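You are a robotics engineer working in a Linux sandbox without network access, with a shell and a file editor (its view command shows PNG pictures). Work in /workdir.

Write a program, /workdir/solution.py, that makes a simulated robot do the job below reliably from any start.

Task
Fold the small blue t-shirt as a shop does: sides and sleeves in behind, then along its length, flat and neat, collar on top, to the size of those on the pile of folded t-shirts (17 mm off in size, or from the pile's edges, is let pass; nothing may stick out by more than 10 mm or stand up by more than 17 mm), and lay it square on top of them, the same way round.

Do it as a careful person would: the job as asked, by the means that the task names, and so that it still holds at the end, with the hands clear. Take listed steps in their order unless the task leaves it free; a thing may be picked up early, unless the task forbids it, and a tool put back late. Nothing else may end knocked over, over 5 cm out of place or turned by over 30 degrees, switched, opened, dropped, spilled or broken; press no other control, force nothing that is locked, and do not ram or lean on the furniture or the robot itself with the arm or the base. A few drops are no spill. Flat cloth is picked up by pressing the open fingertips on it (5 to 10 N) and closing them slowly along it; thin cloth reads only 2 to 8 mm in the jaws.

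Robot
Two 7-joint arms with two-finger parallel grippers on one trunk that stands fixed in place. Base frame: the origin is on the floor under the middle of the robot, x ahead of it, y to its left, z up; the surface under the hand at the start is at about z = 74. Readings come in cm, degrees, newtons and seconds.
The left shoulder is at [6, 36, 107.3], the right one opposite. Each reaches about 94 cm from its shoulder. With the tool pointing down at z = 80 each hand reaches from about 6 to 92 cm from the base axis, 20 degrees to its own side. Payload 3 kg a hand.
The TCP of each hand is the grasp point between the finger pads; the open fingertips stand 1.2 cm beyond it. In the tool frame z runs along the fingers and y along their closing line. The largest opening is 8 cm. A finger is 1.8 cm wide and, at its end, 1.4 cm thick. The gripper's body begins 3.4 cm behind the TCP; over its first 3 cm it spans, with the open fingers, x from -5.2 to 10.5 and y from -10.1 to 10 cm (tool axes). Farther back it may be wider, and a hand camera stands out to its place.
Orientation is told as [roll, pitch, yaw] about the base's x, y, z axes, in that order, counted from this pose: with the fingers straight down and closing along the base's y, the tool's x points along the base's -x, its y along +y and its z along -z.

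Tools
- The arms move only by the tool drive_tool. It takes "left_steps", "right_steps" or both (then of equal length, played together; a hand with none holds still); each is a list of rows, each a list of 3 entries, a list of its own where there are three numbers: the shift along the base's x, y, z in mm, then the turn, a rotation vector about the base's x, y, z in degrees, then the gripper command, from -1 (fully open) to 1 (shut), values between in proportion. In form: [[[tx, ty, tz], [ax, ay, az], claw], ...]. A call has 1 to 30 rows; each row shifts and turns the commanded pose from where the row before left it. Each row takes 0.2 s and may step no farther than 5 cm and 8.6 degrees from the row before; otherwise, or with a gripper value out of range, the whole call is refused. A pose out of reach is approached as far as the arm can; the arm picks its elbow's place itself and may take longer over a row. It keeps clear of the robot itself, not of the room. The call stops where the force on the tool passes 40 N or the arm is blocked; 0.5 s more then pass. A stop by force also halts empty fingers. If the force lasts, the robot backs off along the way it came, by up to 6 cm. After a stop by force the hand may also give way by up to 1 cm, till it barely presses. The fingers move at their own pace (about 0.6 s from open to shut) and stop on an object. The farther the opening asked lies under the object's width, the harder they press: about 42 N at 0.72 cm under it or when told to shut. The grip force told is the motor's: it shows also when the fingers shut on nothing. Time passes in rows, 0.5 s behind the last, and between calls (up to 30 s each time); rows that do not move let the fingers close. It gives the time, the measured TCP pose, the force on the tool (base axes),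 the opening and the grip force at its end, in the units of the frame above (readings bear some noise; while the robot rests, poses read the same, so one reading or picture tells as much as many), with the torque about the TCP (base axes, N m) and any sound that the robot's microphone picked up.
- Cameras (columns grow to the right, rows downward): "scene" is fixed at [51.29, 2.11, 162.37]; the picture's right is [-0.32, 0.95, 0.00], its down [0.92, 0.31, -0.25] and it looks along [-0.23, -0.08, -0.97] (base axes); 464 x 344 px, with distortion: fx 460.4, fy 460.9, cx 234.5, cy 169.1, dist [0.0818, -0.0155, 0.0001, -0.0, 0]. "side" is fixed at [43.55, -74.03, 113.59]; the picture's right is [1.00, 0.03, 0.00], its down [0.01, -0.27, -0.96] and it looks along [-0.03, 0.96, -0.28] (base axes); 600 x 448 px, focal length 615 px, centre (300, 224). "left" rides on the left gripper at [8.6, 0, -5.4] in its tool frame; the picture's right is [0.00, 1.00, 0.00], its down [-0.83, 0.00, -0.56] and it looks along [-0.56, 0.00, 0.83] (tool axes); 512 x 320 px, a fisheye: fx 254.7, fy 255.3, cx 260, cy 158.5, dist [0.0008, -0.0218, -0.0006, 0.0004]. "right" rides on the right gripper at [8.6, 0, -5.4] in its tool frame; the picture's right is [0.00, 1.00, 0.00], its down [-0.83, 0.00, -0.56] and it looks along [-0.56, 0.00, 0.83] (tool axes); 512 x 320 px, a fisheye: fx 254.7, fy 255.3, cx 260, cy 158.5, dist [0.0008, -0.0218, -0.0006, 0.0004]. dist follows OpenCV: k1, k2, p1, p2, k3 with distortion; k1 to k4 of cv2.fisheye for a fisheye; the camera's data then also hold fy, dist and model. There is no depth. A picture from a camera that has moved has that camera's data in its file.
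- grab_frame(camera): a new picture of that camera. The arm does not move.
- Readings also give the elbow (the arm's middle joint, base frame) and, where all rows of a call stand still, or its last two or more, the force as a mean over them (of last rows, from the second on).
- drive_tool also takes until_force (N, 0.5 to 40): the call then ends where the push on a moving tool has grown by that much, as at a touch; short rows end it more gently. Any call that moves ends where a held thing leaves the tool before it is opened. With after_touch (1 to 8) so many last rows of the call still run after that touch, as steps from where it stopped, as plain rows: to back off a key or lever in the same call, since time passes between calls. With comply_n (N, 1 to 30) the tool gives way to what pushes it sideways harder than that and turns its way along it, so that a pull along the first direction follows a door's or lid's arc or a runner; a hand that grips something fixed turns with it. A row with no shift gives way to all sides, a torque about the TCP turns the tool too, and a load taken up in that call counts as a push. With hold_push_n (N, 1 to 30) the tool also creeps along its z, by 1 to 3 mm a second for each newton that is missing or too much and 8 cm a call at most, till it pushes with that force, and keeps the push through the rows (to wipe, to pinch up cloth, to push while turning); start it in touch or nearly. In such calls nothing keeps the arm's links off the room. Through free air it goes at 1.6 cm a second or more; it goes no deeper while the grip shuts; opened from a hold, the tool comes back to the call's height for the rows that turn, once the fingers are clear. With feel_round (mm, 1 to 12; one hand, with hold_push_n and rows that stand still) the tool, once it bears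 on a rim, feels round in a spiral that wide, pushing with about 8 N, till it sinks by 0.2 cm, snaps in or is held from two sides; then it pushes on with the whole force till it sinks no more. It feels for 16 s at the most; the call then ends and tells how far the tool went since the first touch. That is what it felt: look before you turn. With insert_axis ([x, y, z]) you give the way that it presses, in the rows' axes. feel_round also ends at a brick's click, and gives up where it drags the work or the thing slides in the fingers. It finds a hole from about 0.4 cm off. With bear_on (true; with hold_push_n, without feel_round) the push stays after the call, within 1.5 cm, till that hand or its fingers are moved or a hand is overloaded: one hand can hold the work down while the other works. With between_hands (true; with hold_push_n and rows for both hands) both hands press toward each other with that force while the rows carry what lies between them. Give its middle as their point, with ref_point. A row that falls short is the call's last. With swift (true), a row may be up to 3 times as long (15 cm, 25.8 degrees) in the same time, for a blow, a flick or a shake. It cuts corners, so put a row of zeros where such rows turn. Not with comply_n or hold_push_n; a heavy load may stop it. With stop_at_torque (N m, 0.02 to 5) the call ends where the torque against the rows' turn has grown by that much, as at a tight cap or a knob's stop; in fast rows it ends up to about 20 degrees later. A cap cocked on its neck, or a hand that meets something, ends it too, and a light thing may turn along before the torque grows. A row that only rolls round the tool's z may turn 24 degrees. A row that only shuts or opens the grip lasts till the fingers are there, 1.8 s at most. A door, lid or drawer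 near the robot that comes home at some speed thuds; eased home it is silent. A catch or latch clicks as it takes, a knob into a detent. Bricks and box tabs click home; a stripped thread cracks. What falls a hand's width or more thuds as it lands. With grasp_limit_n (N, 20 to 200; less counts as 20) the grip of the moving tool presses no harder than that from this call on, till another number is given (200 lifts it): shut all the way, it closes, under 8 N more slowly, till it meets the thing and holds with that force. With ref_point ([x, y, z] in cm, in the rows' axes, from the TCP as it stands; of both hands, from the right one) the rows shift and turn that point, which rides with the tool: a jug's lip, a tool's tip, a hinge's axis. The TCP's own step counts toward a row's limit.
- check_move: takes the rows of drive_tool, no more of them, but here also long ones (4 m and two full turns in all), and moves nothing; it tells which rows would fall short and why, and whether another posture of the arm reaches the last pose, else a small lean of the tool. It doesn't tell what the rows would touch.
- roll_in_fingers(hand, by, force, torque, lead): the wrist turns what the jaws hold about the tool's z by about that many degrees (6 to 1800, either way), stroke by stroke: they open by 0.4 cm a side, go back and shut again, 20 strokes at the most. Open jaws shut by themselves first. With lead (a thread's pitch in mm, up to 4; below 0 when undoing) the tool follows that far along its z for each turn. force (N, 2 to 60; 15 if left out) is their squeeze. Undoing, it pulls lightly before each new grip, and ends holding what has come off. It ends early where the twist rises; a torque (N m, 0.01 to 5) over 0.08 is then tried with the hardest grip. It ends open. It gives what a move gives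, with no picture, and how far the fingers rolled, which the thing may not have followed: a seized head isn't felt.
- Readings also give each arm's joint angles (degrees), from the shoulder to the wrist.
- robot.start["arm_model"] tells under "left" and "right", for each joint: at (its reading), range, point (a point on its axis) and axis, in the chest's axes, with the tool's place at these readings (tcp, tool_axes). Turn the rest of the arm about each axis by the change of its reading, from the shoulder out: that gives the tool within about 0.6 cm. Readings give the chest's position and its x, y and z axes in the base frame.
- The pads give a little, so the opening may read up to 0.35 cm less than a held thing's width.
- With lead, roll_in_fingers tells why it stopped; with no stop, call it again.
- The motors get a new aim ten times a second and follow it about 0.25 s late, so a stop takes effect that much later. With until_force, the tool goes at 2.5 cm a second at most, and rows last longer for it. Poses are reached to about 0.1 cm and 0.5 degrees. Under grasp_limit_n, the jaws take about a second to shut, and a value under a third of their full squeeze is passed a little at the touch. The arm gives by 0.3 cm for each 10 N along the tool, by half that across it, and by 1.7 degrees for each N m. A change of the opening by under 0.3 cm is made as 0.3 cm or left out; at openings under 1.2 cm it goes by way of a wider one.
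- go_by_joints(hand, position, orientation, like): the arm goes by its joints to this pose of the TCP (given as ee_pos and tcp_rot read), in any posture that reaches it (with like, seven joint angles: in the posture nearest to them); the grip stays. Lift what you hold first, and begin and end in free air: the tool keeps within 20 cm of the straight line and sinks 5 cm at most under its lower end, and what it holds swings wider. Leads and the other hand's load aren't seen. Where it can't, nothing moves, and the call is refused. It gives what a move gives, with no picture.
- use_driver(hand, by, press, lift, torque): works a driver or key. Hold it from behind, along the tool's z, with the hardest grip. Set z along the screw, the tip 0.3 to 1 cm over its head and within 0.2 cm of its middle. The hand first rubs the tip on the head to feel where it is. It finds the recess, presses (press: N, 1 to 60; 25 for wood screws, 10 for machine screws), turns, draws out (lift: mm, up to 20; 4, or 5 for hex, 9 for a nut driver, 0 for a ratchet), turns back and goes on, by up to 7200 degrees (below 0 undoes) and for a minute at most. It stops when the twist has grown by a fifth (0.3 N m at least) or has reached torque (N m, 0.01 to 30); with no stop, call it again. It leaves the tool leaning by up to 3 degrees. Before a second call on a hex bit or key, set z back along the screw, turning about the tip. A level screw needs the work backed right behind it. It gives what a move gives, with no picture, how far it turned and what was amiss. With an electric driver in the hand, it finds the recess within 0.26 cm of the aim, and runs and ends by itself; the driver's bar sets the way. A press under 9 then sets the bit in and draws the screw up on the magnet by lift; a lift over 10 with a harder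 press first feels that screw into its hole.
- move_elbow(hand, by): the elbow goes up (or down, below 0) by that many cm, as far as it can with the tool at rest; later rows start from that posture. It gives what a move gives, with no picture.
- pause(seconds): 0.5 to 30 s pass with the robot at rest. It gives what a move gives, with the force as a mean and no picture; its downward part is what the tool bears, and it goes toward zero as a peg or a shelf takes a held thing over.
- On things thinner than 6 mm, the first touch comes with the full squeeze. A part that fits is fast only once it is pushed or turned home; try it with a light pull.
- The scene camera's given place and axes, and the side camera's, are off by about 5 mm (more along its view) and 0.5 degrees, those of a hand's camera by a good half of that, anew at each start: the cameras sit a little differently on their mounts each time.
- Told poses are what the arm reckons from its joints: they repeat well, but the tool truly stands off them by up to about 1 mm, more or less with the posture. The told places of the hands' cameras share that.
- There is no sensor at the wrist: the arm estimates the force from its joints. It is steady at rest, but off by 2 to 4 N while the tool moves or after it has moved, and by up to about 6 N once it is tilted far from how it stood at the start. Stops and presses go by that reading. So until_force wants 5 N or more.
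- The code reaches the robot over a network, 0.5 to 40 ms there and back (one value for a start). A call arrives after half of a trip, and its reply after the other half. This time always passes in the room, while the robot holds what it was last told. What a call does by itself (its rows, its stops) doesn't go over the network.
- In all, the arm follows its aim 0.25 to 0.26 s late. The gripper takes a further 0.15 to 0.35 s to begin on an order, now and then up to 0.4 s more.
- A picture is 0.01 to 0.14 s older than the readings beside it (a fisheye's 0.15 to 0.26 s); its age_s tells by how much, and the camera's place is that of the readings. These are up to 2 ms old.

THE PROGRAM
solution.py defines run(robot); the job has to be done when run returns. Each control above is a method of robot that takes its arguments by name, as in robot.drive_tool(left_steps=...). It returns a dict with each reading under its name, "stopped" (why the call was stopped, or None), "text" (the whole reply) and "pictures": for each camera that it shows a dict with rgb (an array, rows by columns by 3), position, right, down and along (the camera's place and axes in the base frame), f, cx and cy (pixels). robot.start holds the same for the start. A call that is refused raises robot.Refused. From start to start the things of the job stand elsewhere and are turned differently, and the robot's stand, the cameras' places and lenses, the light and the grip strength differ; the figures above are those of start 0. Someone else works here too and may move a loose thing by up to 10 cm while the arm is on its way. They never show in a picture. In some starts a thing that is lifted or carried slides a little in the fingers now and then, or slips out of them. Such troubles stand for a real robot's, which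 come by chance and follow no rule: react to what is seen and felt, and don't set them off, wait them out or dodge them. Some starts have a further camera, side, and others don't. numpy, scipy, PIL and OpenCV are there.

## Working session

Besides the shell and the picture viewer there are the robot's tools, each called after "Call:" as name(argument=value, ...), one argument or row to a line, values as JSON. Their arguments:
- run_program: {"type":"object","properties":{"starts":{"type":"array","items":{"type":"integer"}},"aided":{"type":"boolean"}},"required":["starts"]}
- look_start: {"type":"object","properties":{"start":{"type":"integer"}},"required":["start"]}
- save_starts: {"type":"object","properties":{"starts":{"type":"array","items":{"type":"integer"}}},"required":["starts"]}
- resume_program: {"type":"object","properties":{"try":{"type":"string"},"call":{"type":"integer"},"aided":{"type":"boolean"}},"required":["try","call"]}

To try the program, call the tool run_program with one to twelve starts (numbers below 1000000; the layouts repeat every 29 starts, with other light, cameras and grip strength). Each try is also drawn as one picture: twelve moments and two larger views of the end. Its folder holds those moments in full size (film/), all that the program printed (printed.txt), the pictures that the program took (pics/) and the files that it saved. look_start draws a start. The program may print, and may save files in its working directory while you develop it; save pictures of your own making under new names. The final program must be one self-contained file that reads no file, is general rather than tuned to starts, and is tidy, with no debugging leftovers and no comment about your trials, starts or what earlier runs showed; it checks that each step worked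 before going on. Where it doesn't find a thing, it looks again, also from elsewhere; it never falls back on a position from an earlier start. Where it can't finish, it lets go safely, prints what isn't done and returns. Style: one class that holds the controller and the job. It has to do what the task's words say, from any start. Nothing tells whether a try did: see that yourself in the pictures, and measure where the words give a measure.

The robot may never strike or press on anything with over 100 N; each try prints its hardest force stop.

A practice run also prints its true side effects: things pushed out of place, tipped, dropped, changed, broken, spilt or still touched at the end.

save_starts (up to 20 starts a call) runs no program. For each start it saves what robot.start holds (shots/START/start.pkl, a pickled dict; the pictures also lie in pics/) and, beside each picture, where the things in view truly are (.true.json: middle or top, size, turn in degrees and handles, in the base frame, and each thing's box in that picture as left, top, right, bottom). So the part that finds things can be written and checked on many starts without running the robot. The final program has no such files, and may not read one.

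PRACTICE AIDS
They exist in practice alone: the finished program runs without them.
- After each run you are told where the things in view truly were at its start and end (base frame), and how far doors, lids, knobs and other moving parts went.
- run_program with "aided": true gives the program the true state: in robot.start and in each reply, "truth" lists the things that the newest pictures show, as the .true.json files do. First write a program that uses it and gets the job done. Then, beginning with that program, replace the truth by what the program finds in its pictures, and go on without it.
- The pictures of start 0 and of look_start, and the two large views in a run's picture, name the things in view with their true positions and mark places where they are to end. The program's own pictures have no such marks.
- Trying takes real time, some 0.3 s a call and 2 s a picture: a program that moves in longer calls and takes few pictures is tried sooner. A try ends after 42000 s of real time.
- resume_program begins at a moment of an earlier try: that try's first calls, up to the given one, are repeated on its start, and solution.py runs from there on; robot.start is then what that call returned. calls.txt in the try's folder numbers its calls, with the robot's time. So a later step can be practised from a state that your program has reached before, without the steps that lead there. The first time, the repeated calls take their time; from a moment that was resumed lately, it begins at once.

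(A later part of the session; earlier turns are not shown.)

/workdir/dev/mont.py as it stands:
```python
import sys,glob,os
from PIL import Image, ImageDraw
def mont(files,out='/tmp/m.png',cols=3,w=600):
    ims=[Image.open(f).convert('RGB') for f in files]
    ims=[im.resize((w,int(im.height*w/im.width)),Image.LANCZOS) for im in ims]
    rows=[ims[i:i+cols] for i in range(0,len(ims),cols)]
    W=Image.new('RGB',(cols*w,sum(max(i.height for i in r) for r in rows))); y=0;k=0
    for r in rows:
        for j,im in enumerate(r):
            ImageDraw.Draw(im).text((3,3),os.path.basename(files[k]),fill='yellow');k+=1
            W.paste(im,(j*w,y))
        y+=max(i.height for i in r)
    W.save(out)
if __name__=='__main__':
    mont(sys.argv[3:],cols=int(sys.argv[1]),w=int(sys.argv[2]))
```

```bash
cd /workdir
for s in 56 53; do echo == $s; grep -v "truth\|  red" runs/011_start$s/log.txt | tail -14 | cut -c1-230; done; for s in 36 35 31; do echo == $s; grep -v "truth\|  red" runs/011_start$s/log.txt | tail -5 | cut -c1-330; done; echo == 42; grep -v "    J" runs/011_start42/log.txt | grep -v "^  t=" | cut -c1-200 | uniq
```

```text
== 56
{'PULL': 65}
  t=2.5  |l [47.56, 26.06, 107.28] err[0.02 0.02 0.08] F[-0.9, -0.1, -0.8] o4.01 g0 |r [46.9, -42.0, 110.1] err[-0.1  0.   0.1] F[-1.0, -1.1, -0.1] o4.01 g0
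    J [6.9, 34.63, 139.9] [1.7, -12.9, 9.4, 130.4, 6.2, 75.8, 13.3] [4.79, -39.79, 139.71] [18.0, -17.5, -23.4, 129.3, -7.5, 80.9, -1.7]
survey [36.35 13.94  3.23] 0.91 [ 61.05 -35.14   3.22] 21.15 17.66 {'left': np.float64(0.21618896484375), 'right': np.float64(0.12439306640625)}
make room [-8 -6 -5] [28.33  9.86 -1.77] 15.01
  t=6.4  |r [69.91, -1.67, 83.43] err[0.13 0.03 0.13] F[0.3, -0.8, 0.3] o7.99 g0 |l [41.9, 4.73, 83.32] err[ 0.02 -0.    0.02] F[-1.2, 1.2, -0.2] o7.99 g0
    J [30.61, -20.59, 122.32] [34.2, 48.2, -7.8, 81.9, 7.7, 50.5, 20.8] [20.11, 28.11, 135.68] [19.1, 15.4, 20.1, 141.7, -12.6, 24.2, 53.0]
  t=9.9  |r [60.38, -8.66, 83.33] err[ 0.11 -0.02  0.03] F[0.2, -0.4, 0.1] o7.99 g0 |l [33.19, 0.14, 83.28] err[ 0.16 -0.07 -0.02] F[-1.3, 0.5, -1.1] o7.99 g0
    J [25.5, -23.61, 130.39] [35.6, 30.5, -9.0, 114.2, 8.0, 35.8, 23.1] [17.0, 26.41, 136.47] [29.1, 12.4, 21.6, 146.8, -12.3, 21.9, 60.0]
  t=11.3  |r [61.38, -15.8, 85.29] err[ 0.06 -0.01  0.09] F[-1.2, 0.7, -0.8] o3.24 g0 |l [29.77, -5.73, 85.25] err[ 0.12 -0.04  0.05] F[-1.4, 0.7, -1.6] o2.98 g0
    J [25.11, -27.29, 132.31] [27.7, 25.5, -8.0, 119.2, 10.9, 35.2, 3.4] [16.12, 24.6, 136.22] [35.8, 13.7, 23.5, 139.3, -13.7, 31.3, 68.9]
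close look [28.38 10.32 -1.98] 0.98 [-0.03 -0.13  0.  ] [ 0.14 -0.02  0.  ]
  t=13.0 stopped in row 4 (right hand): the force on the tool passed its limit at 40 N (the readings are from after the stop); the commanded pose is now the measured one |r [61.39, -15.55, 75.39] err[0. 0. 0.] F[0.6, 0.1, 0.2] o3.
    J [29.8, -25.41, 126.99] [25.5, 38.3, -4.9, 116.1, 13.6, 25.4, 1.2] [21.1, 19.4, 131.1] [42.6, 28.9, 14.0, 136.3, -26.0, 19.7, 78.0]
== 53
    J [28.1, -28.51, 130.1] [17.2, 31.1, 4.3, 131.5, 2.1, 16.6, 8.7] [21.6, 19.39, 130.7] [37.6, 30.7, 25.9, 137.1, -40.4, 22.3, 99.7]
pinch [(0.25, 27.4), (0.32, 27.2)]
  t=11.4  |r [53.72, 9.25, 76.6] err[ 0.04  0.12 -0.  ] F[1.1, -1.0, 0.6] o0.22 g27 |l [22.23, -0.35, 76.45] err[ 0.   -0.04  0.15] F[2.5, 0.2, 1.1] o0.32 g27
    J [26.59, -16.89, 123.89] [42.7, 44.8, 0.8, 100.0, -0.9, 35.4, 53.7] [20.01, 22.6, 133.5] [34.6, 22.6, 22.0, 150.5, -45.0, 12.1, 99.5]
  t=13.7  |r [54.34, 13.24, 83.59] err[-0.01  0.17 -0.01] F[2.3, -1.2, -0.2] o3.02 g0 |l [22.19, 3.66, 83.4] err[-0.02 -0.03  0.1 ] F[1.9, 0.4, -1.2] o3.02 g0
    J [25.19, -16.8, 125.4] [44.6, 41.6, 1.1, 93.1, -0.9, 45.4, 55.7] [10.8, 28.51, 138.71] [10.9, 1.8, 51.1, 163.0, -5.8, 15.8, 67.7]
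  t=16.3  |l [40.13, 23.73, 105.32] err[-0.01 -0.03  0.12] F[1.0, 0.7, -0.1] o4.00 g0 |r [40.41, -10.11, 105.22] err[0.09 0.13 0.02] F[-0.5, 0.3, -0.4] o4.03 g0
    J [0.2, 33.7, 139.38] [0.2, -24.2, 16.1, 143.2, 10.6, 74.2, 10.5] [7.09, -35.1, 139.89] [32.1, -12.2, 1.6, 133.3, 8.6, 70.8, 29.8]
first side [20.03  6.01  0.63] 0.99 [-1006.49     3.07]
  t=19.0  |l [53.52, 31.1, 85.32] err[-0.01  0.1   0.12] F[2.5, -1.3, -0.1] o3.31 g0 |r [21.69, 21.67, 85.17] err[ 0.03  0.14 -0.03] F[0.3, -1.9, 0.2] o3.02 g0
    J [20.41, 35.9, 136.6] [-5.7, 11.7, 10.7, 141.8, 1.7, 26.9, -5.8] [14.81, -15.71, 131.3] [61.3, 28.3, 13.9, 114.4, -11.3, 41.3, 81.8]
close look [20.26  6.11  0.52] 0.96 [0.32 0.08 0.  ] [-0.38 -0.05  0.  ]
  t=20.6 stopped in row 4 (left hand): the force on the tool passed its limit at 40 N (the readings are from after the stop); the commanded pose is now the measured one |l [54.21, 31.12, 75.42] err[0. 0. 0.] F[0.4, 0.3, 1.3] o3.31
    J [28.31, 36.18, 131.21] [-3.1, 28.4, 7.4, 137.5, -2.5, 14.6, -3.9] [16.4, -11.39, 126.1] [63.9, 40.5, 10.7, 111.3, -14.8, 32.4, 84.3]
== 36
  t=20.7  |l [34.08, 3.33, 86.29] err[0. 0. 0.] F[-1.7, 2.7, 1.1] o4.03 g0 |r [59.39, 9.16, 89.1] err[0. 0. 0.] F[-0.5, 0.8, 0.1] o3.94 g0
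    J [13.71, 28.71, 138.18] [26.8, 4.7, 21.7, 150.0, -0.4, 26.6, 60.4] [27.21, -20.09, 126.41] [34.9, 39.6, 6.1, 87.1, -2.3, 56.4, 37.0]
first side [29.32  1.83 11.98] 0.9 [-1041.14     3.14]
  t=23.5 stopped in row 2 (left hand): the arm was blocked (arm near the other arm); the commanded pose is now the measured one |l [34.66, 4.06, 86.25] err[0. 0. 0.] F[1.6, 1.3, 0.5] o3.35 g0 |r [58.63, 9.43, 89.01] err[0. 0. 0.] F[-1.4, 1.3, -1.9] o2.94 g0
    J [13.81, 28.79, 138.22] [26.3, 4.5, 21.1, 150.2, -1.0, 26.6, 59.9] [37.71, -32.7, 114.32] [-8.8, 74.1, 77.6, 83.9, -69.1, 81.2, 66.8]
== 35
    J [29.31, 31.78, 129.81] [8.2, 32.0, 5.7, 110.9, -5.1, 37.6, 2.5] [22.19, -16.5, 127.89] [45.1, 36.7, 16.4, 104.7, -14.8, 40.8, 83.6]
  t=10.7  |l [64.46, 25.26, 83.33] err[-0.02 -0.02  0.03] F[-0.3, -0.4, 0.0] o8.00 g0 |r [35.83, 24.26, 83.34] err[-0.02 -0.    0.04] F[0.2, -1.5, -0.2] o8.00 g0
    J [28.21, 33.4, 131.19] [4.6, 28.5, 5.7, 117.4, -4.8, 34.3, -0.9] [21.3, -14.3, 126.29] [50.1, 40.3, 15.3, 97.8, -14.3, 43.8, 86.3]
  t=13.8 stopped in row 5 (right hand): the force on the tool passed its limit at 48 N (the readings are from after the stop) (hand on the other arm); the commanded pose is now the measured one |r [40.36, 12.79, 83.86] err[0. 0. 0.] F[0.1, 0.1, -0.6] o3.33 g0 |l [53.9, 18.1, 83.97] err[0. 0. 0.] F[-0.9, -1.2, -0.5] o2.99 g0
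    J [21.79, -20.39, 131.29] [38.6, 28.6, 16.0, 118.5, -14.5, 32.6, 72.9] [29.0, 54.2, 121.62] [-54.2, 59.2, 75.0, 129.0, -73.5, 61.1, 53.0]
== 31
  t=14.6  |l [34.44, -7.74, 89.35] err[0. 0. 0.] F[-0.5, -0.2, 0.6] o3.96 g0 |r [56.72, -13.92, 91.7] err[0. 0. 0.] F[0.0, -1.2, -0.7] o4.02 g0
    J [16.49, 25.29, 136.31] [33.0, 13.3, 23.1, 131.4, -3.5, 38.5, 55.8] [20.69, -29.41, 135.7] [25.2, 14.9, -2.3, 122.6, 4.2, 46.9, 29.1]
first side [ 27.26 -11.    -2.46] 0.83 [-974.78    2.59]
  t=18.0 stopped in row 3 (right hand): the force on the tool passed its limit at 52 N (the readings are from after the stop) (hand on the other arm); the commanded pose is now the measured one |l [39.49, -4.08, 88.6] err[0. 0. 0.] F[-2.3, -1.4, 2.3] o3.27 g0 |r [51.79, -10.54, 90.51] err[0. 0. 0.] F[1.3, -1.5, -1.5] o3.03 g0
    J [17.9, 26.18, 136.09] [28.7, 14.1, 20.7, 131.7, -4.4, 37.0, 47.6] [29.41, -48.7, 126.19] [-46.3, 50.7, 79.8, 125.2, -55.9, 63.3, 73.4]
== 42
{'PULL': 90, 'END_LAY': 1.5}
  truth [[25.0, 3.8, 74.2], [29.6, 36.8, 74.2], [65.0, 40.5, 74.3], [58.1, -9.5, 74.3]] [70.3 14.3 74.2] 74.8 [[58.1, -9.5, 74.3], [65.0, 40.5, 74.3], [29.6, 36.8, 74.2], [25.0, 3.8, 74.2]]
  red [ 38.6 -29.9  77.1] 11.0
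survey [27.01 20.04 -7.82] 0.88 [ 38.61 -30.08  11.38] 21.09 17.9 {'left': np.float64(0.17531689453125002), 'right': np.float64(-0.32234912109375)}
make room [-2 -4  0] [25.01 16.04 -7.82] 12.18
  truth [[23.0, -0.3, 74.2], [27.3, 32.7, 74.2], [62.8, 36.7, 74.2], [56.1, -13.3, 74.2]] [68.1 10.6 74.2] 74.8 [[56.1, -13.3, 74.2], [62.8, 36.7, 74.2], [27.3, 32.7, 74.2], [23.0, -0.3, 74.2]]
  red [ 38.6 -29.9  77.1] 11.0
close look [25.32 16.44 -7.8 ] 0.92 [ 0.22 -0.17  0.  ] [ 0.1  -0.06  0.  ]
pinch [(0.3, 7.6), (0.3, 35.6)]
  truth [[25.5, 12.8, 75.7], [26.9, 31.8, 74.2], [62.3, 36.4, 74.2], [59.5, 16.7, 75.1]] [67.9 10.2 74.2] 75.9 [[66.0, 1.4, 74.8], [62.3, 36.4, 74.2], [26.9, 31.8, 74.2], [24.0, 6.5, 74.7]]
  red [ 38.6 -29.9  77.1] 11.0
first side [24.36 14.65 -6.56] 0.79 [-832.73   -0.14]
  truth [[25.5, 12.8, 75.7], [26.9, 31.8, 74.2], [62.3, 36.4, 74.2], [59.5, 16.7, 75.1]] [67.9 10.2 74.2] 75.9 [[66.0, 1.4, 74.8], [62.3, 36.4, 74.2], [26.9, 31.8, 74.2], [24.0, 6.5, 74.7]]
close look [25.25 15.53 -7.28] 0.88 [-0.04  0.11  0.  ] [ 0.01 -0.14  0.  ]
pinch [(0.23, 35.6), (0.28, 35.6)]
  truth [[25.4, 13.0, 75.7], [26.1, 19.9, 75.7], [58.0, 7.6, 75.6], [59.5, 17.3, 75.0]] [67.9 10.9 74.2] 76.0 [[66.1, 2.0, 74.7], [68.4, 19.8, 75.1], [26.2, 25.3, 74.2], [24.0, 6.7, 74.5]]
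  red [ 38.6 -29.9  77.1] 11.0
strip [24.46 16.42 -6.78] 0.98 [19.47 18.43]
  truth [[33.3, 3.0, 75.5], [33.2, 10.1, 75.7], [66.1, 1.1, 75.4], [66.5, 11.1, 74.7]] [75.4  5.6 74.2] 76.0 [[32.5, -3.3, 74.3], [74.6, -3.4, 74.7], [74.9, 14.7, 74.7], [32.5, 15.7, 74.3]]
  red [ 38.6 -29.9  77.1] 11.0
strip [32.19  6.33 -0.03] 0.81 [19.45 19.01]
pinch [(0.41, 36.6), (0.53, 9.2)]
  truth [[33.6, 3.2, 75.1], [34.0, 9.7, 74.7], [40.4, 11.9, 74.9], [39.9, 1.0, 74.9]] [32.   5.2 74.2] 77.7 [[32.9, -2.8, 74.2], [52.8, -3.2, 75.3], [52.6, 15.6, 75.8], [33.3, 16.1, 74.3]]
  red [ 38.6 -29.9  77.1] 11.0
packet [ 42.2    6.48 179.59] 22.58 19.22
  truth [[33.6, 3.2, 75.1], [34.0, 9.7, 74.7], [40.4, 11.9, 74.9], [39.9, 1.0, 74.9]] [32.   5.2 74.2] 77.7 [[32.9, -2.8, 74.2], [52.8, -3.2, 75.3], [52.6, 15.6, 75.8], [33.3, 16.1, 74.3]]
  red [ 38.6 -29.9  77.1] 11.0
pile [ 38.31 -30.29  12.4 ] 21.71 17.74
  truth [[40.3, -1.2, 75.0], [42.4, -7.3, 74.8], [37.1, -11.6, 74.9], [33.9, -1.2, 74.9]] [42.7 -2.6 74.2] 77.2 [[26.8, -19.4, 75.6], [45.3, -13.0, 74.3], [38.9, 5.0, 74.2], [20.2, -1.6, 75.1]]
  red [ 38.6 -29.9  77.1] 11.0
packet [33.41 -7.03 20.02] 21.89 19.27
pinch [(0.69, 16.9)]
hang
  truth [[44.3, -22.6, 78.6], [46.9, -31.9, 79.1], [41.2, -35.8, 79.2], [38.0, -22.9, 77.5]] [ 47.6 -27.4  78.3] 81.5 [[30.9, -40.2, 79.5], [50.0, -36.6, 79.3], [43.3, -17.4, 74.4], [26.0, -23.1, 78.7
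  red [ 39.5 -34.1  77.1] 14.0
packet [ 38.09 -30.01  12.99] 20.09 19.55
```

```bash
cd /workdir; ls runs/011_start42/*.png | tr '\n' ' ' | sed 's#runs/011_start42/##g'; rm -f /tmp/m.png; python3 dev/mont.py 4 480 $(ls runs/011_start42/{01look_right,05look_left,10look_left,11look_left,1[2-9]*_right,2*_right}.png runs/011_start42/*hang_side.png)
```

```text
00look_left.png 00look_right.png 01look_left.png 01look_right.png 02pinch_left.png 02pinch_right.png 03over_left.png 03over_right.png 04open_left.png 04open_right.png 05look_left.png 05look_right.png 06look_left.png 06look_right.png 07pinch_left.png 07pinch_right.png 08over_left.png 08over_right.png 09open_left.png 09open_right.png 10look_left.png 10look_right.png 11look_left.png 11look_right.png 12pinch_left.png 12pinch_right.png 13over_left.png 13over_right.png 14open_left.png 14open_right.png 15look_right.png 16look_right.png 17look_right.png 18pinch_right.png 19hang_right.png 19hang_side.png 20over_right.png 21open_right.png 22look_right.png 23end_scene.png 23end_side.png film.png 
```

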